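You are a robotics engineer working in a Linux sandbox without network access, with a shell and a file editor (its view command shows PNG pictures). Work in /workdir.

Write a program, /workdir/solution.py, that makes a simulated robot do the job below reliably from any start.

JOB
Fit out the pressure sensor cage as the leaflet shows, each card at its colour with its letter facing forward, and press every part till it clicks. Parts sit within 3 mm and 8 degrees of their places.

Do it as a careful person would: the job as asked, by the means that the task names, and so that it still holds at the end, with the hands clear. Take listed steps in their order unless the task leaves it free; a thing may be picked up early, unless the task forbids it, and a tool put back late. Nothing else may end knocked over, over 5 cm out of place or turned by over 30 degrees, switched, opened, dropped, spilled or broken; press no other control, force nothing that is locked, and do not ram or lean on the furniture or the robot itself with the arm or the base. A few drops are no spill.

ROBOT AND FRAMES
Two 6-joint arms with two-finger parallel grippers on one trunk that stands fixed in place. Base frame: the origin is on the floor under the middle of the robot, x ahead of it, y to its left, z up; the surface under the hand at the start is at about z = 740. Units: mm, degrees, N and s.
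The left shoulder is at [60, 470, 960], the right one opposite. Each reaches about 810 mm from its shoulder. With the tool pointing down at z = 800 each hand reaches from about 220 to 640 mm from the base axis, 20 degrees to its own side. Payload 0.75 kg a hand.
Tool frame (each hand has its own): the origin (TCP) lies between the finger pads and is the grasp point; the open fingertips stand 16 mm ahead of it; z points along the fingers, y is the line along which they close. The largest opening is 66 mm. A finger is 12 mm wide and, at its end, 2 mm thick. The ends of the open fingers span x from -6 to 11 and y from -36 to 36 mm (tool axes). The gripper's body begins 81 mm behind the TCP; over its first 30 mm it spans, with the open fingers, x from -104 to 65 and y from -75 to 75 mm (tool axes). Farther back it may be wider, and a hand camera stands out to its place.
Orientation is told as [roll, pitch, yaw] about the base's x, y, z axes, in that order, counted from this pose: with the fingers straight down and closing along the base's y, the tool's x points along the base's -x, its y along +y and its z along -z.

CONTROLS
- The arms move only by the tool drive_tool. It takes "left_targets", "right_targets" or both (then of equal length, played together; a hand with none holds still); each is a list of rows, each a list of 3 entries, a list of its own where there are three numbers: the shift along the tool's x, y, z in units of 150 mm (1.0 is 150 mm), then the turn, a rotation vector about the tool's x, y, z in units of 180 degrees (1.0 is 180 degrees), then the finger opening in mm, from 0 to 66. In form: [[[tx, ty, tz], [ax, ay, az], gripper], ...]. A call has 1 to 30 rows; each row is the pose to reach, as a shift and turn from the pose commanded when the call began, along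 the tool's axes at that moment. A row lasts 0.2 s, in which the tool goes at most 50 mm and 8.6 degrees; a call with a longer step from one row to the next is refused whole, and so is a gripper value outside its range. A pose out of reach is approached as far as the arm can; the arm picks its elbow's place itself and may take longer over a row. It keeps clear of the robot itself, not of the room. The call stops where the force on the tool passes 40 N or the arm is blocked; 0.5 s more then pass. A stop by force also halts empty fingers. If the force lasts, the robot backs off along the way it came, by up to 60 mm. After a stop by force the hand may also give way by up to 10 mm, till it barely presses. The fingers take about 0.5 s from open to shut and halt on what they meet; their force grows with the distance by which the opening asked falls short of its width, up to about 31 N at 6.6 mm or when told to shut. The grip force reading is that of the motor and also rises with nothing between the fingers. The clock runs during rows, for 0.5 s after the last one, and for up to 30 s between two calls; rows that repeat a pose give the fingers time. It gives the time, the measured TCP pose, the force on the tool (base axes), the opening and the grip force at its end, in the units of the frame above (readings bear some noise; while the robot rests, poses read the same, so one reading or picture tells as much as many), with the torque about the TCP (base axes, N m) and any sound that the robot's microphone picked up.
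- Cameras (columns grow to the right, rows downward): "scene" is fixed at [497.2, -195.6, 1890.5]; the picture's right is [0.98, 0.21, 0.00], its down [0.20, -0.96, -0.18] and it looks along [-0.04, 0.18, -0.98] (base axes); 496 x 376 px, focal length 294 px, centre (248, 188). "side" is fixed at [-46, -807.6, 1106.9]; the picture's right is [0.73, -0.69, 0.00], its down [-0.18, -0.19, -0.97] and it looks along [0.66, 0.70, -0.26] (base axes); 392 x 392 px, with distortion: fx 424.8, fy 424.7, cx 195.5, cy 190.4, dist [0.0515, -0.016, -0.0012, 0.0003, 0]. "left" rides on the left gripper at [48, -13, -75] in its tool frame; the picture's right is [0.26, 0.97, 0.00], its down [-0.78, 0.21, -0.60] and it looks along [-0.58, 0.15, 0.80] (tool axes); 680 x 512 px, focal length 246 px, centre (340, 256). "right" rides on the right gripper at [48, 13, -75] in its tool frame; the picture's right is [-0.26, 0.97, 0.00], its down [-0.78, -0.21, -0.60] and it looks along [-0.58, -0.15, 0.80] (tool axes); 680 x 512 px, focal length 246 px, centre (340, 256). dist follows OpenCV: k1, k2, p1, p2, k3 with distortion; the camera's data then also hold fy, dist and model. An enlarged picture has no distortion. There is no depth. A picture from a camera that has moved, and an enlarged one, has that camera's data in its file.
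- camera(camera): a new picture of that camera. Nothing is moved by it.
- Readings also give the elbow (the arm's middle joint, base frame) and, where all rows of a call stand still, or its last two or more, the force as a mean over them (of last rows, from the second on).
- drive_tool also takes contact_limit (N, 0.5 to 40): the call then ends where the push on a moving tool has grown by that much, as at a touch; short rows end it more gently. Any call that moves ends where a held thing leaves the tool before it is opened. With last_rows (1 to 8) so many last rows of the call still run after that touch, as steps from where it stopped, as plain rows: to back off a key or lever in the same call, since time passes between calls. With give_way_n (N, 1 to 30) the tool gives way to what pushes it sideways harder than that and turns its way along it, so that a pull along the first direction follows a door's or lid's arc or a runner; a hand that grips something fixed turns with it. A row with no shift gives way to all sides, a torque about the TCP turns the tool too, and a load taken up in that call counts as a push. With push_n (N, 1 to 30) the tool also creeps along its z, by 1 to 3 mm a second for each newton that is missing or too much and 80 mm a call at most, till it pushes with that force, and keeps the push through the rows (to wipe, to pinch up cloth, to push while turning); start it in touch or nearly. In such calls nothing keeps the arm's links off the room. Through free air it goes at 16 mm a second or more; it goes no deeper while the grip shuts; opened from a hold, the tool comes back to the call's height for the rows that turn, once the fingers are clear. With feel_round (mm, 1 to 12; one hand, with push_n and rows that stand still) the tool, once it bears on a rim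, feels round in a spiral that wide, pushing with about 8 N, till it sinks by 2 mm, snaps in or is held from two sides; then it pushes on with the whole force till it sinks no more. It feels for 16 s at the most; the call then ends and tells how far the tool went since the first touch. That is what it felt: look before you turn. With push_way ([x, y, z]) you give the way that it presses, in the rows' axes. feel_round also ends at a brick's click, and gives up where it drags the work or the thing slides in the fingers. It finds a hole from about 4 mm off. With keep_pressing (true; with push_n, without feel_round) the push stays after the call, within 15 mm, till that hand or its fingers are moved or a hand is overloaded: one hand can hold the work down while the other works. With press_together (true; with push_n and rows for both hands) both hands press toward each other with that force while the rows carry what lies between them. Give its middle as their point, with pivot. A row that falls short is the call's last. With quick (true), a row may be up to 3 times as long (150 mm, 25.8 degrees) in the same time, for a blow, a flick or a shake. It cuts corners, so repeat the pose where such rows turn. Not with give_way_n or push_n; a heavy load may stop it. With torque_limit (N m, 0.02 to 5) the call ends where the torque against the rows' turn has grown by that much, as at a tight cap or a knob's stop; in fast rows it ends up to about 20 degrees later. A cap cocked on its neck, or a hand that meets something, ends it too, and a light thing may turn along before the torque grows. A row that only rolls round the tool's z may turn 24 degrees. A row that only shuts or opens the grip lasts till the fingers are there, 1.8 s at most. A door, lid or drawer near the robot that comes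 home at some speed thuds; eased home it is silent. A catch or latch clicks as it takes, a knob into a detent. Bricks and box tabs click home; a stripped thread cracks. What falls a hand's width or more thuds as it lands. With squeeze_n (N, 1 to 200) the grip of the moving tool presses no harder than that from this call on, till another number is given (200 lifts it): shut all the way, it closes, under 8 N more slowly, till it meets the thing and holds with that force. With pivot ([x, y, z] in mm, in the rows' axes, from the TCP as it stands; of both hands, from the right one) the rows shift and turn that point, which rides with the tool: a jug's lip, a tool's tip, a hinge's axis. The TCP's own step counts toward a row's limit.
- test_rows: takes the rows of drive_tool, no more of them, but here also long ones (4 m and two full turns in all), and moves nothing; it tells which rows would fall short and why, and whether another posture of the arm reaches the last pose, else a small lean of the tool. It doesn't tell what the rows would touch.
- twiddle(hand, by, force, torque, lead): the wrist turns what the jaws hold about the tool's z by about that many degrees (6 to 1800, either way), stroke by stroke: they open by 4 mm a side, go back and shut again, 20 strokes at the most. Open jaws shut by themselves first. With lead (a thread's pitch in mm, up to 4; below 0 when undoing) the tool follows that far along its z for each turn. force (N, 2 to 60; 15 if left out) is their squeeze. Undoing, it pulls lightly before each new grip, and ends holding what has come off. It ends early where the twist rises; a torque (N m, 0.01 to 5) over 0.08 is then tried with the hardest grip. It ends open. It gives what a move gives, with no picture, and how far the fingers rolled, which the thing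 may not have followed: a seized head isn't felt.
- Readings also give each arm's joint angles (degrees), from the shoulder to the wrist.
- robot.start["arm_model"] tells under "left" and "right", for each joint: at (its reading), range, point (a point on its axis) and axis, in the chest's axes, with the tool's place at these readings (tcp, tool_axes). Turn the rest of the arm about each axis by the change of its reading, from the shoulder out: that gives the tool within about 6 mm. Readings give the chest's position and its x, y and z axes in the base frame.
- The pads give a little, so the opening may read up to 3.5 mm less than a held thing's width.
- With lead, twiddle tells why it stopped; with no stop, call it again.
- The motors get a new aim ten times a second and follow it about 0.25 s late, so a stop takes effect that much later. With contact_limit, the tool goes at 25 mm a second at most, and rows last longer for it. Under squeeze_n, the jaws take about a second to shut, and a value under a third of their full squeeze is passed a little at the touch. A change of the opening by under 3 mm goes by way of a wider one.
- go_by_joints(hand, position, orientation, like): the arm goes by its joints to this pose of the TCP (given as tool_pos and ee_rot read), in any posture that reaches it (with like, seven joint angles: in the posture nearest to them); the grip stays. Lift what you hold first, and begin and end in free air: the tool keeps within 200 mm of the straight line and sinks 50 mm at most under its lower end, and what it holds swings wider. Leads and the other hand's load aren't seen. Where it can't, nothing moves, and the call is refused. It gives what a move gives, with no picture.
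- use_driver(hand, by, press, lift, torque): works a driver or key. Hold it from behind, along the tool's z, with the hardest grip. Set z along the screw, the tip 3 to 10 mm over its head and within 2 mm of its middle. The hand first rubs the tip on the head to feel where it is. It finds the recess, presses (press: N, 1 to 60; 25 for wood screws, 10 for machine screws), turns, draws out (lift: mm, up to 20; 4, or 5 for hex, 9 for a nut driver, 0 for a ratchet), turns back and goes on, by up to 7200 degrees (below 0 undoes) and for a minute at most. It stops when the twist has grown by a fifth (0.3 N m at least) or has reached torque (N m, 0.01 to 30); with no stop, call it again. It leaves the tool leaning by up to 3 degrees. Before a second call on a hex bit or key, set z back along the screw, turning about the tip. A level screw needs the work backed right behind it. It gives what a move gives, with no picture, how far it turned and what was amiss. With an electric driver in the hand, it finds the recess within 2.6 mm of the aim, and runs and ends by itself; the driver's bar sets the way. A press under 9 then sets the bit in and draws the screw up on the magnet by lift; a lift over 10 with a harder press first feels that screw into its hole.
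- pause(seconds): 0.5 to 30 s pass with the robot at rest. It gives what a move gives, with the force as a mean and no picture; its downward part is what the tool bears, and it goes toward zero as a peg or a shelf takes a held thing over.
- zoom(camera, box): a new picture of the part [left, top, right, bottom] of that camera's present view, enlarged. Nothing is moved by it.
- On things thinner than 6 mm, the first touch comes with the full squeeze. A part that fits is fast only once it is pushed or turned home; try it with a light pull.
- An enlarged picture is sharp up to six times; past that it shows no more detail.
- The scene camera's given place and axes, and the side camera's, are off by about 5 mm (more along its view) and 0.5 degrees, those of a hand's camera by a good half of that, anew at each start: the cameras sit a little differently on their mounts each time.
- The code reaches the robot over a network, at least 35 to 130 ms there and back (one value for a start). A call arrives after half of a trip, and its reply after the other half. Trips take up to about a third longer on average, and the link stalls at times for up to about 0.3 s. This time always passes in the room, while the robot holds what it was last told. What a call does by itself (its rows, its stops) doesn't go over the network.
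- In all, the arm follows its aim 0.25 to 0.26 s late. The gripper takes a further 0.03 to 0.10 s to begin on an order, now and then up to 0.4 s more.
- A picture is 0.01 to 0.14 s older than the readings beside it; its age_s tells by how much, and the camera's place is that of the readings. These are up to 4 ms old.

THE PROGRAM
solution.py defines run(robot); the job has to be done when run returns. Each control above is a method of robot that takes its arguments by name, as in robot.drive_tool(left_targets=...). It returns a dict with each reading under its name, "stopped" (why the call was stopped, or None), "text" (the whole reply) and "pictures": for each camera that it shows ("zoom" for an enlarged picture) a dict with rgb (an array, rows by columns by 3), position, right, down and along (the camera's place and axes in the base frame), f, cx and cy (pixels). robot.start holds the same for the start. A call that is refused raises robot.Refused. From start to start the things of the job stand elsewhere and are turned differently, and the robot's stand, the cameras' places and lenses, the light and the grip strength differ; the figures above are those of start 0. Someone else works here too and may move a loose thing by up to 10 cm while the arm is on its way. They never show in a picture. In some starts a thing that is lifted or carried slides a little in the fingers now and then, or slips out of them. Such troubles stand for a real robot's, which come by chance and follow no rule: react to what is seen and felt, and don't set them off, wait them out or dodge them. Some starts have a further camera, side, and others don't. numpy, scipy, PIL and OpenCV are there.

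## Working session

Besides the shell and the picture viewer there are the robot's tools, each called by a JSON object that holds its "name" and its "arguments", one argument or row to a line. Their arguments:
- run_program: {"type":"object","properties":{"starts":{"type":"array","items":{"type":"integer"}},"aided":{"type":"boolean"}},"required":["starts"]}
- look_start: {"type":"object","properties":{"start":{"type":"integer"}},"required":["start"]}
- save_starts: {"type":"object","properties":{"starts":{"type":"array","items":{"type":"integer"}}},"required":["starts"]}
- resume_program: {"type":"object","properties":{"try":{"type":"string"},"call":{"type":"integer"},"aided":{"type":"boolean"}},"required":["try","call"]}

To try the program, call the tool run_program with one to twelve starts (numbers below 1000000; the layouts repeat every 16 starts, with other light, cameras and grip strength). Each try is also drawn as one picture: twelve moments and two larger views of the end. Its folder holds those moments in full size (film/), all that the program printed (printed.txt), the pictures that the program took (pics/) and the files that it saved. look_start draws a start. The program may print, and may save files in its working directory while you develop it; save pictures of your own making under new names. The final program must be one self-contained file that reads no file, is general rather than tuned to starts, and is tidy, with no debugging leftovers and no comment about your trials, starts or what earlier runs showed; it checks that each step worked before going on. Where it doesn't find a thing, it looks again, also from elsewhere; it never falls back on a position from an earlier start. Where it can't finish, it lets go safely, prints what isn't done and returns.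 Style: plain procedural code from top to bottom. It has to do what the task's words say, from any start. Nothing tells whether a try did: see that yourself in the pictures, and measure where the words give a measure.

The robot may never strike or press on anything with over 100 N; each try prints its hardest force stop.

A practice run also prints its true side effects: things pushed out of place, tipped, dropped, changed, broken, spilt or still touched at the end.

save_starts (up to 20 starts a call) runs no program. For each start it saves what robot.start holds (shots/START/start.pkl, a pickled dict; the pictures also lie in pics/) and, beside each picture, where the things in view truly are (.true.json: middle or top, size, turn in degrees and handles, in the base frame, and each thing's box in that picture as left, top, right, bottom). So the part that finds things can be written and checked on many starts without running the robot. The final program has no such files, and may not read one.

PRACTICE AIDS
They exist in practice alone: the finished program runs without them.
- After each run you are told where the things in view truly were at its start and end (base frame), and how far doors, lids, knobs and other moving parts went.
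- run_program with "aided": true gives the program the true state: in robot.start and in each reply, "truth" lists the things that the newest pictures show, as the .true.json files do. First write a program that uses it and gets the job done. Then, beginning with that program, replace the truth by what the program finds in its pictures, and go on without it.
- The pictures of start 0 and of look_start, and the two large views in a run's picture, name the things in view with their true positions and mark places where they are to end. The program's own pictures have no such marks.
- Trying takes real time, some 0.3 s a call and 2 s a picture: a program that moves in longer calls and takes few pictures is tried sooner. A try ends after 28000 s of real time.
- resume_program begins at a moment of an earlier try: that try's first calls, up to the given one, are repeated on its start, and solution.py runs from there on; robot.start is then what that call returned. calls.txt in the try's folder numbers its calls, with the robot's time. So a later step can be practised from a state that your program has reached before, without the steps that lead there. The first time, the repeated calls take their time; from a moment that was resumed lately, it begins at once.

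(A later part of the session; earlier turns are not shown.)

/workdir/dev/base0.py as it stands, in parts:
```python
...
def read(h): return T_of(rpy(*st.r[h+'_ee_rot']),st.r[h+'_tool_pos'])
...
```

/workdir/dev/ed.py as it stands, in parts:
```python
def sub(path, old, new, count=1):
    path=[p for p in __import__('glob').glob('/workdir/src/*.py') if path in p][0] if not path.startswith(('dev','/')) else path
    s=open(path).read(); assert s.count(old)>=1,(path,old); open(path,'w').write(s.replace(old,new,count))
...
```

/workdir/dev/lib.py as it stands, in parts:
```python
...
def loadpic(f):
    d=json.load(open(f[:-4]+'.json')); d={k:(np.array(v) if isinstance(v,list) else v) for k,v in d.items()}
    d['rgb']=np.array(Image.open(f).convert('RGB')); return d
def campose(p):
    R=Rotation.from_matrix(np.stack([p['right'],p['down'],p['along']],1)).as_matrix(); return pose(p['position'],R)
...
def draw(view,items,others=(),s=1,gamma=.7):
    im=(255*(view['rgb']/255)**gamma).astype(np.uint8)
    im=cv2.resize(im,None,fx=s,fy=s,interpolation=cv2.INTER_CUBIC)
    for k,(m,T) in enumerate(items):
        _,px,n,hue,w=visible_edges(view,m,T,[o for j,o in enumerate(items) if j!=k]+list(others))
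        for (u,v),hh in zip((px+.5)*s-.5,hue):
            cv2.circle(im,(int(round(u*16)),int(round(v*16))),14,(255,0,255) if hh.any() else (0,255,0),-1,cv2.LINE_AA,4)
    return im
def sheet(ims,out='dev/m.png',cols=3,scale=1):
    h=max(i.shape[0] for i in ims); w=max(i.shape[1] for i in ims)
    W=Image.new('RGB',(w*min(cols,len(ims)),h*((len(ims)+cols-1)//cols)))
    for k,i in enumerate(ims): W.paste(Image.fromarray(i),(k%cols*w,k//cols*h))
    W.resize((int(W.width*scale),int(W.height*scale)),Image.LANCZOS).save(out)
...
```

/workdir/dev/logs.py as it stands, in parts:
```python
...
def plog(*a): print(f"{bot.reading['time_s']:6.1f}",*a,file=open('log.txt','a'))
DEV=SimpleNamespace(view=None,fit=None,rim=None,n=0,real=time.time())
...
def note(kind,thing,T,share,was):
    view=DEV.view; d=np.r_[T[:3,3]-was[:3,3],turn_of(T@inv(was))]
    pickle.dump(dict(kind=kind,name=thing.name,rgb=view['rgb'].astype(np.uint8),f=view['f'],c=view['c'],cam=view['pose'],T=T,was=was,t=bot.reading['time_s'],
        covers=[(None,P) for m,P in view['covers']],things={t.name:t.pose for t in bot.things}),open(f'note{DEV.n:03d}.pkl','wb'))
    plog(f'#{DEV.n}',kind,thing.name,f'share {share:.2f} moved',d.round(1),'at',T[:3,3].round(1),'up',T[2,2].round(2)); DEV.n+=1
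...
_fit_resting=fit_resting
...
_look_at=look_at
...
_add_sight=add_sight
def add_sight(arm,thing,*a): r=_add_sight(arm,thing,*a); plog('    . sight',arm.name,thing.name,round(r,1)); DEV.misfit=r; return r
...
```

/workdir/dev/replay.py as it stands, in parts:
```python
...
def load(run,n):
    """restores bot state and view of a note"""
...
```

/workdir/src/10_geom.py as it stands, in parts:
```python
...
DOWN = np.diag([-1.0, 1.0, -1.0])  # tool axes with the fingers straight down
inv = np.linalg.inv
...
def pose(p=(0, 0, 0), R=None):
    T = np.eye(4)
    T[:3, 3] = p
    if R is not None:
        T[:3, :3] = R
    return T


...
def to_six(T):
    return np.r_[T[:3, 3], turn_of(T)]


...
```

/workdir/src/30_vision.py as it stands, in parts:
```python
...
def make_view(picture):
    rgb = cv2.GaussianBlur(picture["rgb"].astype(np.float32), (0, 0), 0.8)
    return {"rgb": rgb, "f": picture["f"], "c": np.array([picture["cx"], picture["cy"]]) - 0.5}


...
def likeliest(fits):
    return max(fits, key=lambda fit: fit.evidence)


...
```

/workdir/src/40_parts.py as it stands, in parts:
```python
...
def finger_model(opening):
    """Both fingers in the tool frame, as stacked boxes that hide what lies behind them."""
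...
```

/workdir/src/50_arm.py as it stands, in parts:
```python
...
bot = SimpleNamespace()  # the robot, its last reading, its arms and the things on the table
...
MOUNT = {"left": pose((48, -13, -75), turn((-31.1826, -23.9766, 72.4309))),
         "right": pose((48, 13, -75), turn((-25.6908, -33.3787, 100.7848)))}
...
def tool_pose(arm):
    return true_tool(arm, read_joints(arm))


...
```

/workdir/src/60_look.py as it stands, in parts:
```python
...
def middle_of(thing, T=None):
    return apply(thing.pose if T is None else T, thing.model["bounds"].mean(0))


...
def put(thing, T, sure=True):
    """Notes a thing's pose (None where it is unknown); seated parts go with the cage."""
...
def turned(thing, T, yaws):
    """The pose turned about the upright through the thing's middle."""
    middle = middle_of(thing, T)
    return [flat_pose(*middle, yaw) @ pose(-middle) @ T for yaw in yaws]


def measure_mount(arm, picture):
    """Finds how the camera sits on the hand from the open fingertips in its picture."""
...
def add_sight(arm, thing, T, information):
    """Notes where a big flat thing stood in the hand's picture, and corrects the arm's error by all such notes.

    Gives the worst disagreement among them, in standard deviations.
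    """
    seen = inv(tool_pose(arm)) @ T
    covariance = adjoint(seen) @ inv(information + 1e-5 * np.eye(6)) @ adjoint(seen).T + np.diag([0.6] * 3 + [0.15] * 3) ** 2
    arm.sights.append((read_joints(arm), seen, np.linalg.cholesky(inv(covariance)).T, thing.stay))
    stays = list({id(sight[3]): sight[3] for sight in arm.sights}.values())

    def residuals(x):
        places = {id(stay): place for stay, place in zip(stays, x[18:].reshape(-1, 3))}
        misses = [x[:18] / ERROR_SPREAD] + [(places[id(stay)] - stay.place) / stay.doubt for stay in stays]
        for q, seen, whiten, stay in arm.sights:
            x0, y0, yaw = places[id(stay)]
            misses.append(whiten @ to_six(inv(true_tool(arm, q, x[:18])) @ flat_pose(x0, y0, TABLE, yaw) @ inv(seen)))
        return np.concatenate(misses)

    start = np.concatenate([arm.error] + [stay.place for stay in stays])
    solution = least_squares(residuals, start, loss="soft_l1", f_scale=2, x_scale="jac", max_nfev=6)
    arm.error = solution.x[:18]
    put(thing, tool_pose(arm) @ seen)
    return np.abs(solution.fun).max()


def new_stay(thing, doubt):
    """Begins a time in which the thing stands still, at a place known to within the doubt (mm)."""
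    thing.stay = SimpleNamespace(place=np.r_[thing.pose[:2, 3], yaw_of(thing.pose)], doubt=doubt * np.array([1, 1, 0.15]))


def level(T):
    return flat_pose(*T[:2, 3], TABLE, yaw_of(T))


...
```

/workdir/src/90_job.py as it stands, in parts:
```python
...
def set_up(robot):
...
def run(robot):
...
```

```bash
cd /workdir && cat src/88_cage.py src/90_job.py dev/logs.py dev/ev.sh dev/replay.py
```

```text
# ---------------------------------------------------------------- moving the cage
# Where it stands, the hands reach the cage only at a slant, so it is drawn near for the work and pushed back after it.


def in_the_way(part, T):
    """Whether the part at T lies on the cage's way to the work place."""
    ends = [apply(bot.cage.pose, list(product((-80, 0), (-165, 165), [0]))),
            apply(bot.work, list(product((-90, 75), (-185, 185), [0])))]
    way = cv2.convexHull(np.vstack(ends)[:, :2].astype(np.float32))
    return any(cv2.pointPolygonTest(way, point, False) >= 0 for point in footprint(part, T)[::5, :2].tolist())


def clear_the_way():
    """Takes one part off the cage's way; tells whether the way was clear."""
    for part in bot.parts:
        if part.pose is not None and in_the_way(part, part.pose):
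            locate(part)
            if in_the_way(part, part.pose) and move_aside(part, in_the_way):
                return False
    return True


def haul(arm, T):
    """Slides the cage with the hand till the tool is at the pose, making up for what the joints give."""
    push(arm, PADS, -6 * unit(miss_of(arm, T, PADS) * (1, 1, 0)))
    left, stalls = np.inf, 0
    while stalls < 3:
        before, left = left, norm(miss_of(arm, T, PADS)[:2])
        stalls += before - left < 5
        q = read_joints(arm)
        step = between(arm, q, joints_for(arm, T), min(1, 35 / left)) - q
        if left < 8 or not drive(arm, list(np.linspace(arm.aim, arm.aim + step, 4)[1:]), free=False):
            break
    push(arm, PADS, 0 * Z)


def near_enough(T, limit):
    return norm((bot.cage.pose - T)[:2, 3]) < limit and abs(wrap(yaw_of(bot.cage.pose) - yaw_of(T))) < 20


def draw_cage_near():
    """Draws the cage to the work place by one of its dividers; tells whether it is there."""
    cage = bot.cage
    locate(cage)
    if near_enough(bot.work, 30):
        return True
    if not clear_the_way():
        return False
    holds = holds_on(cage.model, [((x, y, 28), Y, 13.5, 0.3 * abs(y)) for y in (20.5, -12.5) for x in (-12, 5)])
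    costs = [holds[2] + options_at(arm, holds, cage.pose, [0], SPARE, [])[0]
             + options_at(arm, holds, bot.work, [0], SPARE, bot.things)[0] for arm in bot.arms]
    side, k = np.unravel_index(np.argmin(costs), np.shape(costs))
    if not np.isfinite(costs[side][k]):
        put(cage, None)
        raise Trouble("there is no way to take hold of the cage")
    arm, bot.home = bot.arms[side], level(cage.pose) if bot.home is None else bot.home
    grip(arm, cage, holds[0][k], 13.5)
    hold = inv(cage.pose) @ tool_pose(arm)
    haul(arm, bot.work @ hold)
    put(cage, level(tool_pose(arm) @ inv(hold)), sure=False)
    let_go(arm, RELEASE)
    return look_at(arm, cage, 25) and near_enough(bot.work, 30)


def push_cage_back():
    """Pushes the cage back with the open fingertips on its front wall; tells whether it is where it stood."""
    cage = bot.cage
    locate(cage)
    if near_enough(bot.home, 35):
        return True
    way = (bot.home - cage.pose)[:2, 3]
    goal = flat_pose(*bot.home[:2, 3], TABLE, np.clip(np.degrees(np.arctan2(way[1], way[0])), -12, 12))
    holds = [pose((-37, 0, 26), tilted(0, tilt, 0)) @ pose((2.5, 0, -16)) for tilt in range(15, 50, 5)]
    holds = np.array(holds), np.full(len(holds), 60), None
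    arm = min(bot.arms, key=lambda arm: norm(goal[:3, 3] - arm.shoulder))
    first, last = options_at(arm, holds, cage.pose, [0], 0, [])[0], options_at(arm, holds, goal, [0], 0, bot.things)[0]
    if not np.isfinite(first.min() + last.min()):
        raise Trouble("there is no way to push the cage")
    approach(arm, cage, holds[0][first.argmin()], 60)
    haul(arm, goal @ holds[0][last.argmin()])
    put(cage, level(tool_pose(arm) @ inv(holds[0][last.argmin()])) @ pose(-4 * X), sure=False)
    move(arm, pose(-12 * X) @ tool_pose(arm), speed=60)
    back_off(arm)
    return look_at(arm, cage, 25) and near_enough(bot.home, 35)


# ---------------------------------------------------------------- the job


def set_up(robot):
    bot.robot, bot.reading = robot, robot.start
    bot.arms = [new_arm(name, robot.start) for name in ("left", "right")]
    bot.cage, bot.parts = new_thing("cage", cage_model(), "grey"), new_parts()
    bot.boards = [new_thing("parts board", board_model(side), "board", side=side) for side in (1, -1)]
    bot.things = [bot.cage] + bot.boards + bot.parts
    bot.latches, bot.leaflet, bot.vain_looks, bot.home, bot.work = 0, None, [], None, None


def learn_arm(arm, board):
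    """Finds how the hand's camera is mounted and how the arm errs; tells whether that worked."""
    if bot.cage.pose is None:
        search(bot.cage)
    if bot.cage.pose is None:
        raise Trouble("the cage is not to be found")
    make_way_for(arm)
    if arm.mount is MOUNT[arm.name] and not measure_mount(arm, bot.robot.start["pictures"][arm.name]):
        measure_mount(arm, ask("camera", camera=arm.name)["pictures"][arm.name])
    if calibrate(arm, board):
        return True
    put(bot.cage, None)
    put(board, None)
    return False


def choose_work_place():
    survey()
    locate(bot.cage)
    bot.work = flat_pose(325, np.clip(0.7 * bot.cage.pose[1, 3], -45, 45), TABLE)
    return True


def free_hands():
    for arm in bot.arms:
        free_hand(arm)
    make_way_for(None)
    return True


def persist(step, *arguments, tries=12):
    """Repeats the step till it tells that it is done, freeing the hands after any trouble."""
    for _ in range(tries):
        try:
            for arm in bot.arms:
                free_hand(arm)
            if step(*arguments):
                return True
        except Trouble as trouble:
            print(f"Trouble: {trouble}.")
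    return False


def run(robot):
    set_up(robot)
    ready = (all(persist(learn_arm, arm, board, tries=4) for arm, board in zip(bot.arms, bot.boards))
             and persist(choose_work_place, tries=3) and persist(draw_cage_near, tries=20))
    for part in bot.parts:
        ready = ready and persist(advance, part)
    persist(secure, tries=2)
    back = bot.home is None or persist(push_cage_back, tries=4)
    persist(secure, tries=2)
    persist(free_hands, tries=3)
    undone = [f"the {part.name} is not fitted" for part in bot.parts if not part.seated]
    if bot.latches < len(fitted()):
        undone.append("a fitted part was heard to come loose")
    if not back:
        undone.append("the cage is not back where it stood")
    print("Not done: " + "; ".join(undone) + "." if undone else "All parts are fitted and have clicked.")

import pickle,time,os,traceback
np.set_printoptions(precision=2,suppress=True,linewidth=200)
def plog(*a): print(f"{bot.reading['time_s']:6.1f}",*a,file=open('log.txt','a'))
DEV=SimpleNamespace(view=None,fit=None,rim=None,n=0,real=time.time())
_ask=ask
def ask(control,**kw):
    r=_ask(control,**kw)
    extra=[l for l in r['text'].split('\n') if l.startswith(('heard','stopped')) or 'out of reach' in l]
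    if extra: plog('  !',control,*[e[:110] for e in extra])
    return r
_drive=drive
def drive(arm,aims,free=True,**kw):
    try: return _drive(arm,aims,free,**kw)
    finally:
        q=read_joints(arm); more=''
        if DEV.rim is not None and arm.held is not None:
            m=miss_of(arm,DEV.rim,arm.hold[:3,3]); r=unit((DEV.rim[:3,3]-arm.shoulder)*(1,1,0))
            more=f'miss {np.array([m@r,m@np.cross(Z,r),m[2],turn_of(tool_pose(arm)@inv(DEV.rim))[2]])}'
        import sys
        f=sys._getframe(1); names=[]
        while f and len(names)<2: names.append(f.f_code.co_name); f=f.f_back
        plog('    .',arm.name[0],'/'.join(names),len(aims),tool_pose(arm)[:3,3].round(1),'F',sensed(arm,'wrist_force'),'w',gap_of(arm),more)
def note(kind,thing,T,share,was):
    view=DEV.view; d=np.r_[T[:3,3]-was[:3,3],turn_of(T@inv(was))]
    pickle.dump(dict(kind=kind,name=thing.name,rgb=view['rgb'].astype(np.uint8),f=view['f'],c=view['c'],cam=view['pose'],T=T,was=was,t=bot.reading['time_s'],
        covers=[(None,P) for m,P in view['covers']],things={t.name:t.pose for t in bot.things}),open(f'note{DEV.n:03d}.pkl','wb'))
    plog(f'#{DEV.n}',kind,thing.name,f'share {share:.2f} moved',d.round(1),'at',T[:3,3].round(1),'up',T[2,2].round(2)); DEV.n+=1
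_hand_view=hand_view
def hand_view(*a): DEV.view=_hand_view(*a); return DEV.view
_fit_resting=fit_resting
def fit_resting(*a,**k): DEV.fit=_fit_resting(*a,**k); return DEV.fit
_fit_pose=fit_pose
def fit_pose(*a,**k): r=_fit_pose(*a,**k); DEV.shares.append(r[2]); return r
DEV.shares=[]
_look_at=look_at
def look_at(arm,thing,span=12,view=None):
    was=thing.pose; ok=_look_at(arm,thing,span,view); DEV.view=view or DEV.view; note('look',thing,DEV.fit[1],DEV.fit[0],was); return ok
_look_at_held=look_at_held
def look_at_held(arm,view=None):
    was=tool_pose(arm)@arm.hold; DEV.shares=[]; ok=_look_at_held(arm,view); DEV.view=view or DEV.view
    note('held' if len(DEV.shares)==1 else f'held({DEV.shares[0]:.2f})',arm.held,tool_pose(arm)@arm.hold,max(DEV.shares),was); return ok
_recognise=recognise
def recognise(view,thing,spot,span):
    r=_recognise(view,thing,spot,span)
    if span==25 and thing.pose is not None: note('inspect',thing,r[1],r[0],thing.pose)
    elif r[0]>.45: plog('    . find',thing.name,f'{r[0]:.2f}',r[1][:3,3].round(),round(r[1][2,2],1))
    return r
_find_things=find_things
def find_things(view):
    gone=[t for t in bot.things if t.pose is None]; _find_things(view); DEV.n+=1
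    pickle.dump(dict(view={**view,'rgb':view['rgb'].astype(np.uint8),'covers':[(None,P) for m,P in view['covers']]},gone=[t.name for t in gone],things=[(t.name,t.pose,t.seated) for t in bot.things],
        reading={k:v for k,v in bot.reading.items() if k!='pictures'}),open(f'find{DEV.n-1:03d}.pkl','wb'))
    plog(f'#{DEV.n-1} FIND','hand' if view['covers'] else 'scene',*[f'{t.name[:6]}:{None if t.pose is None else middle_of(t).round().astype(int)}' for t in gone])
_add_sight=add_sight
def add_sight(arm,thing,*a): r=_add_sight(arm,thing,*a); plog('    . sight',arm.name,thing.name,round(r,1)); DEV.misfit=r; return r
_calibrate=calibrate
def calibrate(arm,board): r=_calibrate(arm,board); plog('calib',arm.name,r,len(arm.sights),round(DEV.misfit,1),arm.error[:6]); return r
_plan_step=plan_step
def plan_step(part,goal,barred=None):
    t=time.time(); s=_plan_step(part,goal,barred)
    plog('==',part.name,'None' if s is None else f'{s.arm.name} cost {s.cost:.0f} final {s.final} w {s.width} tilts {angle_between(s.start[:3,2],-Z):.0f} {angle_between(s.end[:3,2],-Z):.0f} to {s.end[:2,3].round()}',f'({time.time()-t:.0f}s, real {time.time()-DEV.real:.0f})'); return s
_enter=enter
def enter(arm,rim,reach):
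    DEV.rim=rim; DEV.rub=''; r=_enter(arm,rim,reach); m=miss_of(arm,rim,arm.hold[:3,3]); d=unit((rim[:3,3]-arm.shoulder)*(1,1,0))
    plog('  TRY',arm.held.name[:6],'IN' if r else '--',DEV.rub,np.array([m@d,m@np.cross(Z,d),m[2]]).round(1)); return r
_rub=rub
def rub(*a): DEV.rub='rub'; return _rub(*a)
_finish_seat=finish_seat
def finish_seat(arm,l): part=arm.held; DEV.rim=None; _finish_seat(arm,l); plog('SEATED' if part.seated else 'NOT SEATED',part.name)
_thumb=thumb
def thumb(part,f): n=bot.latches; _thumb(part,f); plog('THUMB',part.name,f,bot.latches-n)
_lift_out=lift_out
def lift_out(*a): plog('  LIFT OUT'); _lift_out(*a)
_Trouble=Trouble
class Trouble(_Trouble):
    def __init__(s,m): DEV.rim=None; plog('TROUBLE',m); super().__init__(m)
#!/bin/bash
# usage: ev.sh RUN [t0 t1]  compact event list
cd /workdir
python dev/short.py "$@" | sed -E 's/ \([0-9]+s, real [0-9]+\)//; s/ cost ([0-9]+) final (T|F)[a-z]+/ c\1\2/; s/(\|[a-z]* ?(IN|--)( rub)?) \[[^]]*\]/\1/g; s/\|[a-z]+ (IN|--)/|\1/g; s/moved \[[^]]*\] //; s/  +/ /g' | cut -c1-200
exec(open('dev/lib.py').read())
def load(run,n):
    """restores bot state and view of a note"""
    run=glob.glob(f'runs/{run}*')[0]; s=int(run.split('start')[1])%16
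    set_up(SimpleNamespace(start=pickle.load(open(f'shots/{s}/start.pkl','rb'))))
    d=pickle.load(open(f'{run}/note{n:03d}.pkl','rb'))
    for t in bot.things: t.pose=d['things'].get(t.name)
    b=[t for t in bot.boards]
    truth=json.load(open(f'shots/{s}/pics/000_scene.true.json'))['things']
    for t in truth:
        if t['name']=='parts board': bot.boards[int(t['centre'][1]<0)].pose=flat_pose(*t['centre'][:2],TABLE,t['yaw']+90)
    thing=[t for t in bot.things if t.name==d['name']][0]
    view=dict(rgb=d['rgb'].astype(np.float32),f=d['f'],c=d['c'],pose=d['cam'],covers=[(finger_model(d.get('gap',66)),P) for _,P in d['covers'][:1]])
    return d,thing,view
```

```bash
cd /workdir && python - <<'E'
import re
s=open('dev/logs.py').read()
s=s.replace("""_fit_resting=fit_resting
def fit_resting(*a,**k): DEV.fit=_fit_resting(*a,**k); return DEV.fit
_fit_pose=fit_pose
def fit_pose(*a,**k): r=_fit_pose(*a,**k); DEV.shares.append(r[2]); return r
""","""_fit_pose=fit_pose
def fit_pose(*a,**k): r=_fit_pose(*a,**k); DEV.shares.append(r.share); DEV.fits.append(r); return r
DEV.fits=[]
""")
s=s.replace("""    was=thing.pose; ok=_look_at(arm,thing,span,view); DEV.view=view or DEV.view; note('look',thing,DEV.fit[1],DEV.fit[0],was); return ok
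""","""    was=thing.pose; DEV.fits=[]; ok=_look_at(arm,thing,span,view); DEV.view=view or DEV.view; fit=likeliest(DEV.fits)
    note('look' if len(DEV.fits)==1 else f'look({DEV.fits[0].share:.2f})',thing,fit.pose,fit.share,was); return ok
""")
s=s.replace("""    if span==25 and thing.pose is not None: note('inspect',thing,r[1],r[0],thing.pose)
    elif r[0]>.45: plog('    . find',thing.name,f'{r[0]:.2f}',r[1][:3,3].round(),round(r[1][2,2],1))
    return r
""","""    if span==25: note('inspect',thing,r.pose,r.share,r.pose if thing.pose is None else thing.pose)
    elif r.share>.45: plog('    . find',thing.name,f'{r.share:.2f}',r.pose[:3,3].round(),round(r.pose[2,2],1))
    DEV.fits=[]
    return r
_recognise_fallen=recognise_fallen
def recognise_fallen(view,thing,spot,span):
    r=_recognise_fallen(view,thing,spot,span); DEV.view=view; note('fallen',thing,r.pose,r.share,r.pose if thing.pose is None else thing.pose); DEV.fits=[]; return r
_inspect=inspect
def inspect(thing,spot):
    _inspect(thing,spot); plog('  INSPECTED',thing.name,None if thing.pose is None else (middle_of(thing).round(),thing.pose[2,:3].round(2)))
""")
s=s.replace("""def add_sight(arm,thing,*a): r=_add_sight(arm,thing,*a); plog('    . sight',arm.name,thing.name,round(r,1)); DEV.misfit=r; return r
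""","""def add_sight(arm,thing,T,information):
    note('sight',thing,T,DEV.fits[-1].share,thing.pose)
    r=_add_sight(arm,thing,T,information); plog('    . sight',arm.name,thing.name,np.round(r,1)); DEV.misfit=r
    pickle.dump(dict(sights=arm.sights,shoulder=arm.shoulder,links=arm.links,mount=arm.mount,error=arm.error),open(f'sights_{arm.name}.pkl','wb')); return r
""")
open('dev/logs.py','w').write(s)
E
ls runs | tail -12; ls runs/024_start32 | head -30; grep -n "sight\|calib\|FIND" runs/024_start32/log.txt | head -30; cat dev/lib.py; ls dev
```

```text
017_start8
018_start3
018_start8
019_start8
020_start8
021_start8
022_start8
023_start8
024_start32
024_start34
024_start41
024_start45
calls.txt
film
film.png
find000.pkl
find001.pkl
log.txt
note002.pkl
note003.pkl
note004.pkl
note005.pkl
note006.pkl
note007.pkl
note008.pkl
note009.pkl
note010.pkl
note011.pkl
note012.pkl
note013.pkl
note014.pkl
note015.pkl
note016.pkl
note017.pkl
note018.pkl
note019.pkl
note020.pkl
note021.pkl
note022.pkl
note023.pkl
note024.pkl
note025.pkl
19:   5.6 #0 FIND scene cage:[584  50 766] parts :[578 360 750] parts :[ 581 -256  753] red ca:[589 412 786] yellow:[590 311 786] green :[589 462 786] blue c:[590 362 786] black :[591 259 783] lock b:[ 575 -447  758] filter:[ 404 -112  757] filter:[ 643 -349  765] filter:[ 490 -250  765] filter:[ 479 -293  765] termin:[ 399 -323  758] fuse c:[416 -62 757]
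21:  19.3     . sight left parts board 2.0
23:  22.4     . sight left parts board 0.9
25:  28.1     . sight left parts board 0.9
27:  30.7     . sight left cage 1.0
29:  34.1     . sight left cage 1.1
31:  37.7     . sight left cage 1.6
32:  37.7 calib left True 6 1.6 [ 0.02  0.34  0.09  0.43 -1.09  2.24]
35:  44.4     . sight right parts board 17.7
37:  47.5     . sight right parts board 10.6
39:  53.1     . sight right parts board 6.7
41:  55.6     . sight right cage 8.2
43:  59.0     . sight right cage 10.4
45:  62.4     . sight right cage 4.2
46:  62.4 calib right True 6 4.2 [-0.74 -0.06 -0.11 -3.83 -0.94 -1.71]
48:  66.2 #1 FIND scene
import glob,json,pickle,os,sys,time
_here=os.path.dirname(os.path.abspath(__file__))
for _f in sorted(glob.glob(_here+'/../src/[0-9]*.py')): exec(compile(open(_f).read(),_f,'exec'))
from PIL import Image
np.set_printoptions(precision=2,suppress=True,linewidth=170)
def loadpic(f):
    d=json.load(open(f[:-4]+'.json')); d={k:(np.array(v) if isinstance(v,list) else v) for k,v in d.items()}
    d['rgb']=np.array(Image.open(f).convert('RGB')); return d
def campose(p):
    R=Rotation.from_matrix(np.stack([p['right'],p['down'],p['along']],1)).as_matrix(); return pose(p['position'],R)
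def rpy(r): return Rotation.from_euler('xyz',r,degrees=True).as_matrix()@DOWN
def draw(view,items,others=(),s=1,gamma=.7):
    im=(255*(view['rgb']/255)**gamma).astype(np.uint8)
    im=cv2.resize(im,None,fx=s,fy=s,interpolation=cv2.INTER_CUBIC)
    for k,(m,T) in enumerate(items):
        _,px,n,hue,w=visible_edges(view,m,T,[o for j,o in enumerate(items) if j!=k]+list(others))
        for (u,v),hh in zip((px+.5)*s-.5,hue):
            cv2.circle(im,(int(round(u*16)),int(round(v*16))),14,(255,0,255) if hh.any() else (0,255,0),-1,cv2.LINE_AA,4)
    return im
def sheet(ims,out='dev/m.png',cols=3,scale=1):
    h=max(i.shape[0] for i in ims); w=max(i.shape[1] for i in ims)
    W=Image.new('RGB',(w*min(cols,len(ims)),h*((len(ims)+cols-1)//cols)))
    for k,i in enumerate(ims): W.paste(Image.fromarray(i),(k%cols*w,k//cols*h))
    W.resize((int(W.width*scale),int(W.height*scale)),Image.LANCZOS).save(out)
def shots(run):
    out=[]
    for tag,r,p,c in pickle.load(open(f'{run}/log.pkl','rb')):
        if 'left_tool_pos' in r: last=r
        if tag=='cam': hand=list(p)[0]
        if p: out.append(dict(file=f"{run}/pics/{r['files'][0]}",hand=hand,kind=list(p)[0],r=last,cmd=c[hand] if hand in c else None,truth=r.get('truth')))
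    return out
armdata.pkl
armdata.py
armfit.py
base0.py
build.sh
cage.pkl
cagefit.py
dead.py
ed.py
ev.sh
exp1.py
exp2.py
exp3.py
exp4.py
exp5.py
exp6.py
exp7.py
falltest.py
findtest.py
fing.py
fitfinger.py
heights.py
lib.py
logs.py
m.png
m2.png
mock.py
mont.py
mounts.pkl
notes.py
ortho.py
parfit.py
partfit.py
plantest.py
rect.py
replay.py
scenes.png
shape.py
short.py
```

```bash
cd /workdir && grep -h "calib" runs/0{18,19,20,21,22,23,24}*/log.txt | cut -c1-120; ls runs/024_start32/pics | head -70 | tr '\n' ' '
```

```text
  44.0 calib left True 6 1.4 [ 0.11  0.43 -0.38  1.5  -0.47  0.78]
  69.4 calib right True 6 1.4 [ 0.12  0.65 -0.1  -0.91 -2.47 -0.29]
  40.5 calib left True 6 1.3 [-0.45  0.61 -0.41  1.79  0.63  2.61]
  66.4 calib right True 6 1.4 [-0.13  0.09  0.12  0.87 -1.11  2.72]
  37.7 calib left True 6 1.6 [ 0.02  0.34  0.09  0.43 -1.09  2.24]
  62.4 calib right True 6 4.2 [-0.74 -0.06 -0.11 -3.83 -0.94 -1.71]
  44.4 calib left True 6 3.1 [-0.68  0.01  0.25  1.02 -1.78 -1.16]
  70.4 calib right True 6 0.9 [-0.12  0.08  0.25 -1.32  1.89  1.05]
  41.0 calib left True 6 1.8 [ 0.1   0.44  0.17  0.25 -2.3   3.28]
  67.5 calib right True 6 1.1 [-0.4   0.43 -0.14  1.22  0.5  -2.2 ]
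  39.4 calib left True 5 1.0 [-0.24  0.57 -0.43  1.25 -1.94 -0.78]
  64.6 calib right True 6 1.1 [-0.75  0.54 -0.03  1.96 -2.26  0.47]
000_left.json 000_left.png 000_right.json 000_right.png 000_scene.json 000_scene.png 000_side.json 000_side.png 004_scene.json 004_scene.png 005_zoom.json 005_zoom.png 006_zoom.json 006_zoom.png 007_zoom.json 007_zoom.png 008_zoom.json 008_zoom.png 009_zoom.json 009_zoom.png 010_zoom.json 010_zoom.png 011_zoom.json 011_zoom.png 012_zoom.json 012_zoom.png 013_zoom.json 013_zoom.png 014_zoom.json 014_zoom.png 015_zoom.json 015_zoom.png 016_zoom.json 016_zoom.png 017_zoom.json 017_zoom.png 020_zoom.json 020_zoom.png 022_zoom.json 022_zoom.png 025_zoom.json 025_zoom.png 027_zoom.json 027_zoom.png 030_zoom.json 030_zoom.png 032_zoom.json 032_zoom.png 036_zoom.json 036_zoom.png 039_zoom.json 039_zoom.png 042_zoom.json 042_zoom.png 044_zoom.json 044_zoom.png 047_zoom.json 047_zoom.png 049_zoom.json 049_zoom.png 052_scene.json 052_scene.png 053_zoom.json 053_zoom.png 054_zoom.json 054_zoom.png 055_zoom.json 055_zoom.png 056_zoom.json 056_zoom.png 
```

```bash
cd /workdir && python - <<'E'
exec(open('dev/lib.py').read())
ims=[np.array(Image.open(f'runs/024_start32/pics/{n:03d}_zoom.png').convert('RGB')) for n in (36,39,42,44,47,49)]
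sheet(ims,cols=3,scale=.7)
E
sed -n 34,50p runs/024_start32/calls.txt | cut -c1-150; cat runs/024_start32/pics/036_zoom.json; sed -n 33,46p runs/024_start32/log.txt
```

```text
34 53.1 s drive_tool
35 53.1 s zoom
36 55.6 s drive_tool
37 55.6 s zoom
38 59.0 s drive_tool
39 59.0 s zoom
40 62.4 s drive_tool
41 62.4 s zoom
42 66.2 s drive_tool
43 66.2 s camera
44 66.4 s zoom
45 66.4 s zoom
46 66.5 s zoom
47 66.5 s zoom
48 66.5 s zoom
49 66.6 s zoom
50 66.6 s zoom
{"position": [463.6, -298.5, 1080.0], "right": [-0.1309, 0.9913, 0.014], "down": [0.7548, 0.0905, 0.6496], "along": [0.6427, 0.0955, -0.7602], "f": 455.2, "cx": 281.8, "cy": 473.2, "age_s": 0.052}  41.3     . l move/travel 12 [219.7 516.3 977.9] F [ 1.3 -0.5 -1.1] w 66.1 
  44.4     . r move/travel 12 [ 517.  -289.8 1009.4] F [-3.5 -1.3 -1.3] w 66.0 
  44.4     . sight right parts board 17.7
  47.5     . r move/travel 12 [ 497.1 -344.5  959.6] F [2.8 1.3 0.4] w 66.0 
  47.5     . sight right parts board 10.6
  53.1     . r move/travel 24 [ 484.3 -261.   962.4] F [-2.4 -1.6 -0.8] w 66.0 
  53.1     . sight right parts board 6.7
  55.6     . r move/travel 9 [495.4  11.4 930.7] F [-3.2 -4.4  0. ] w 66.0 
  55.6     . sight right cage 8.2
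  59.0     . r move/travel 12 [521.7 -20.4 896.8] F [-1.1 -2.5  0.8] w 66.0 
  59.0     . sight right cage 10.4
  62.4     . r move/travel 12 [509.3 -69.6 899.5] F [ 2.8  3.2 -1.6] w 66.0 
  62.4     . sight right cage 4.2
  62.4 calib right True 6 4.2 [-0.74 -0.06 -0.11 -3.83 -0.94 -1.71]Traceback (most recent call last):
  File "<stdin>", line 1, in <module>
  File "<string>", line 5, in <module>
NameError: name 'np' is not defined
```

View /workdir/dev/m.png

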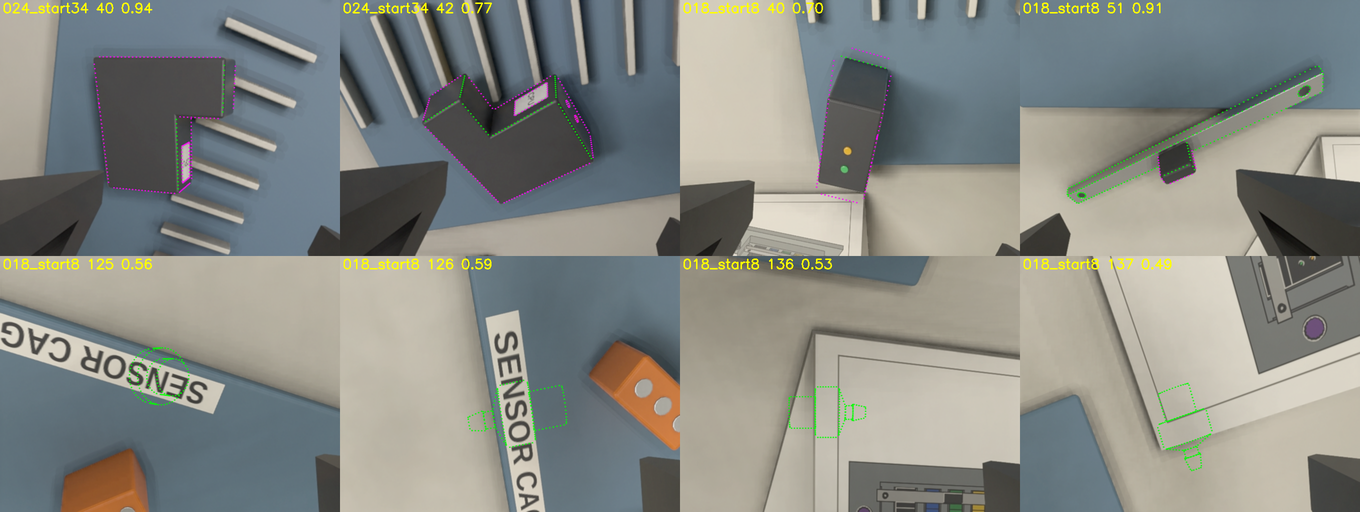

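```bash
cd /workdir && sed -i "s#^_here=.*#_here='/workdir/dev'#" dev/lib.py && python - <<'E'
exec(open('dev/lib.py').read())
ims=[np.array(Image.open(f'runs/024_start32/pics/{n:03d}_zoom.png').convert('RGB')) for n in (36,39,42,44,47,49)]
sheet(ims,cols=3,scale=.6)
E
```

```text
(no output)
```

View /workdir/dev/m.png

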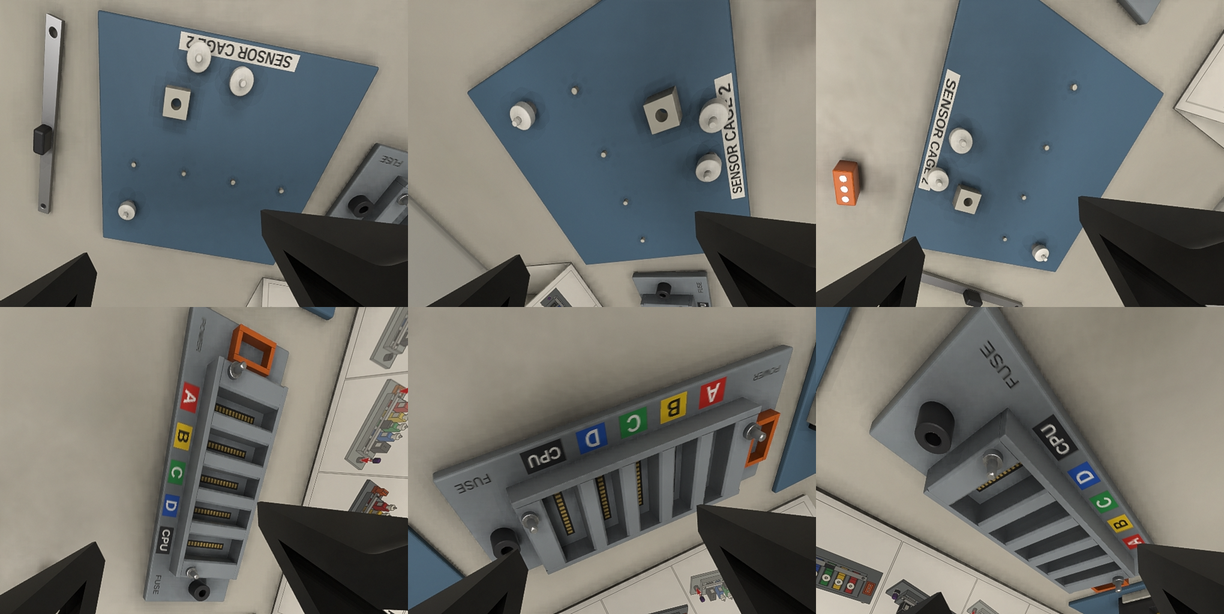

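```bash
cd /workdir && cat > dev/calibtest.py <<'E'
exec(open('dev/lib.py').read())
def replay(run,hand,nums,board,cage):
    s=int(run.split('start')[1]); start=pickle.load(open(f'shots/{s%16}/start.pkl','rb'))
    set_up(SimpleNamespace(start=start))
    arm=bot.arms[hand=='right']
    p0=loadpic(f'{run}/pics/000_{hand}.png'); print('mount',measure_mount(arm,p0),to_six(inv(MOUNT[hand])@arm.mount))
    b=bot.boards[hand=='right']; put(b,board); new_stay(b,3); put(bot.cage,cage); new_stay(bot.cage,3)
    for k,n in enumerate(nums):
        thing=b if k<3 else bot.cage
        p=loadpic(f'{run}/pics/{n:03d}_zoom.png'); T=campose(p)@inv(MOUNT[hand])
        bot.reading=dict(bot.reading); bot.reading[hand+'_tool_pos']=T[:3,3]; bot.reading[hand+'_ee_rot']=Rotation.from_matrix(T[:3,:3]@DOWN).as_euler('xyz',degrees=True)
        view={**make_view(p),'pose':tool_pose(arm)@arm.mount,'covers':[(finger_model(66),inv(arm.mount))]}
        margin, span, height, lean = (20, 25, 5, 1.5) if len(arm.sights) > 2 else (45, 50, 15, 4)
        fit=fit_resting(view,thing,turned(thing,level(thing.pose),(0,-3,3,-6,6)),span,height,lean)
        t=time.time(); m=add_sight(arm,thing,fit.pose,fit.information)
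        print(n,round(fit.share,2),to_six(fit.pose),'misfit',np.round(m,1),f'{time.time()-t:.2f}s',to_six(thing.pose)); ims.append(draw(view,[(thing.model,inv(view['pose'])@fit.pose)]))
    print(arm.error)
ims=[]
d=pickle.load(open('runs/024_start32/find000.pkl','rb')); th=d['things']
print([to_six(t[1]) for t in th[:3]])
replay('runs/024_start32','right',(36,39,42,44,47,49),th[2][1],th[0][1])
sheet(ims,cols=3,scale=.6)
E
python dev/calibtest.py
```

```text
[array([584.23,  50.36, 740.  ,   0.  ,   0.  ,  -3.93]), array([578.45, 359.75, 740.  ,   0.  ,   0.  ,   0.62]), array([ 581.17, -255.71,  740.  ,    0.  ,    0.  ,    0.43])]
mount True [-2.27 -1.75 -2.86 -0.   -0.04 -0.06]
36 0.99 [ 563.15 -234.01  739.05    4.45    3.19   -0.99] misfit 17.2 0.02s [ 586.53 -270.79  741.33    0.86    0.53    0.74]
39 0.98 [ 588.78 -274.66  740.97    0.64   -0.46   -0.1 ] misfit 9.1 0.02s [ 578.64 -259.06  737.36    0.7    -0.22    0.48]
42 0.99 [ 589.09 -260.1   738.63   -0.49    1.48    0.47] misfit 3.0 0.05s [ 582.6  -259.72  738.63   -0.58    0.58    0.53]
44 0.93 [600.13  41.52 740.23  -0.99   0.67  -3.76] misfit 5.5 0.05s [595.95  46.4  739.52  -0.37   0.18  -3.84]
47 0.89 [597.27  44.88 739.73  -0.01   0.05  -3.82] misfit 9.8 0.04s [595.    46.16 740.89   0.07   0.08  -3.81]
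49 0.91 [597.68  45.99 741.17   0.09  -0.21  -4.08] misfit 4.6 0.07s [596.58  47.93 740.38  -0.01  -0.2   -4.07]
[-0.91 -0.11 -0.15 -4.06 -1.11 -1.86 -5.9  11.26 -1.23 -0.35 -0.11  0.76 -1.27 -0.65 -0.1  -0.04 -0.05 -0.06]
```

```bash
cd /workdir && python - <<'E'
exec(open('dev/ed.py').read())
sub('60_','''    solution = least_squares(residuals, start, loss="soft_l1", f_scale=2, x_scale="jac", max_nfev=6)
''','''    solution = least_squares(residuals, least_squares(residuals, start, method="lm").x, loss="soft_l1", f_scale=2, max_nfev=10)
''')
E
python dev/calibtest.py; cat dev/ed.py
```

```text
[array([584.23,  50.36, 740.  ,   0.  ,   0.  ,  -3.93]), array([578.45, 359.75, 740.  ,   0.  ,   0.  ,   0.62]), array([ 581.17, -255.71,  740.  ,    0.  ,    0.  ,    0.43])]
mount True [-2.27 -1.75 -2.86 -0.   -0.04 -0.06]
36 0.99 [ 563.15 -234.01  739.05    4.45    3.19   -0.99] misfit 2.0 0.04s [ 581.33 -255.85  739.99    0.09    0.03    0.44]
39 0.98 [ 583.14 -255.03  740.04    0.59   -0.34    0.17] misfit 2.3 0.06s [ 581.97 -255.81  739.63    0.07   -0.1     0.43]
42 0.99 [ 581.45 -258.27  738.78   -0.47    0.36    0.32] misfit 2.5 0.10s [ 582.06 -255.66  739.7    -0.06    0.02    0.41]
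44 0.93 [587.67  48.85 741.84   0.14   0.31  -3.99] misfit 2.5 0.13s [585.17  49.57 740.05   0.01   0.14  -3.92]
47 0.89 [585.84  49.27 739.65   0.09   0.14  -3.86] misfit 2.5 0.16s [585.78  49.46 739.8    0.03   0.08  -3.87]
49 0.91 [586.46  50.58 739.83   0.21  -0.01  -3.79] misfit 2.5 0.19s [586.35  49.86 739.83   0.08  -0.02  -3.82]
[ 1.62  0.77 -0.29 -4.97 -1.58  0.23 -3.87 -0.94  1.91 -0.06 -0.49  0.09 -0.05 -0.23  0.17  0.11  0.22  0.06]
def sub(path, old, new, count=1):
    path=[p for p in __import__('glob').glob('/workdir/src/*.py') if path in p][0] if not path.startswith(('dev','/')) else path
    s=open(path).read(); assert s.count(old)>=1,(path,old); open(path,'w').write(s.replace(old,new,count))
def swap(path, name, new):
    import re
    path=[p for p in __import__('glob').glob('/workdir/src/*.py') if path in p][0]
    s=open(path).read(); m=re.search(r'^def '+name+r'\(.*?(?=^\S|\Z)',s,re.S|re.M) if False else re.search(r'^def '+name+r'\([^\n]*\n(?:[ \t][^\n]*\n|\n(?=[ \t]))*',s,re.M)
    open(path,'w').write(s[:m.start()]+new.strip('\n')+'\n'+s[m.end():] if new else s[:m.start()]+s[m.end():].lstrip('\n'))
```

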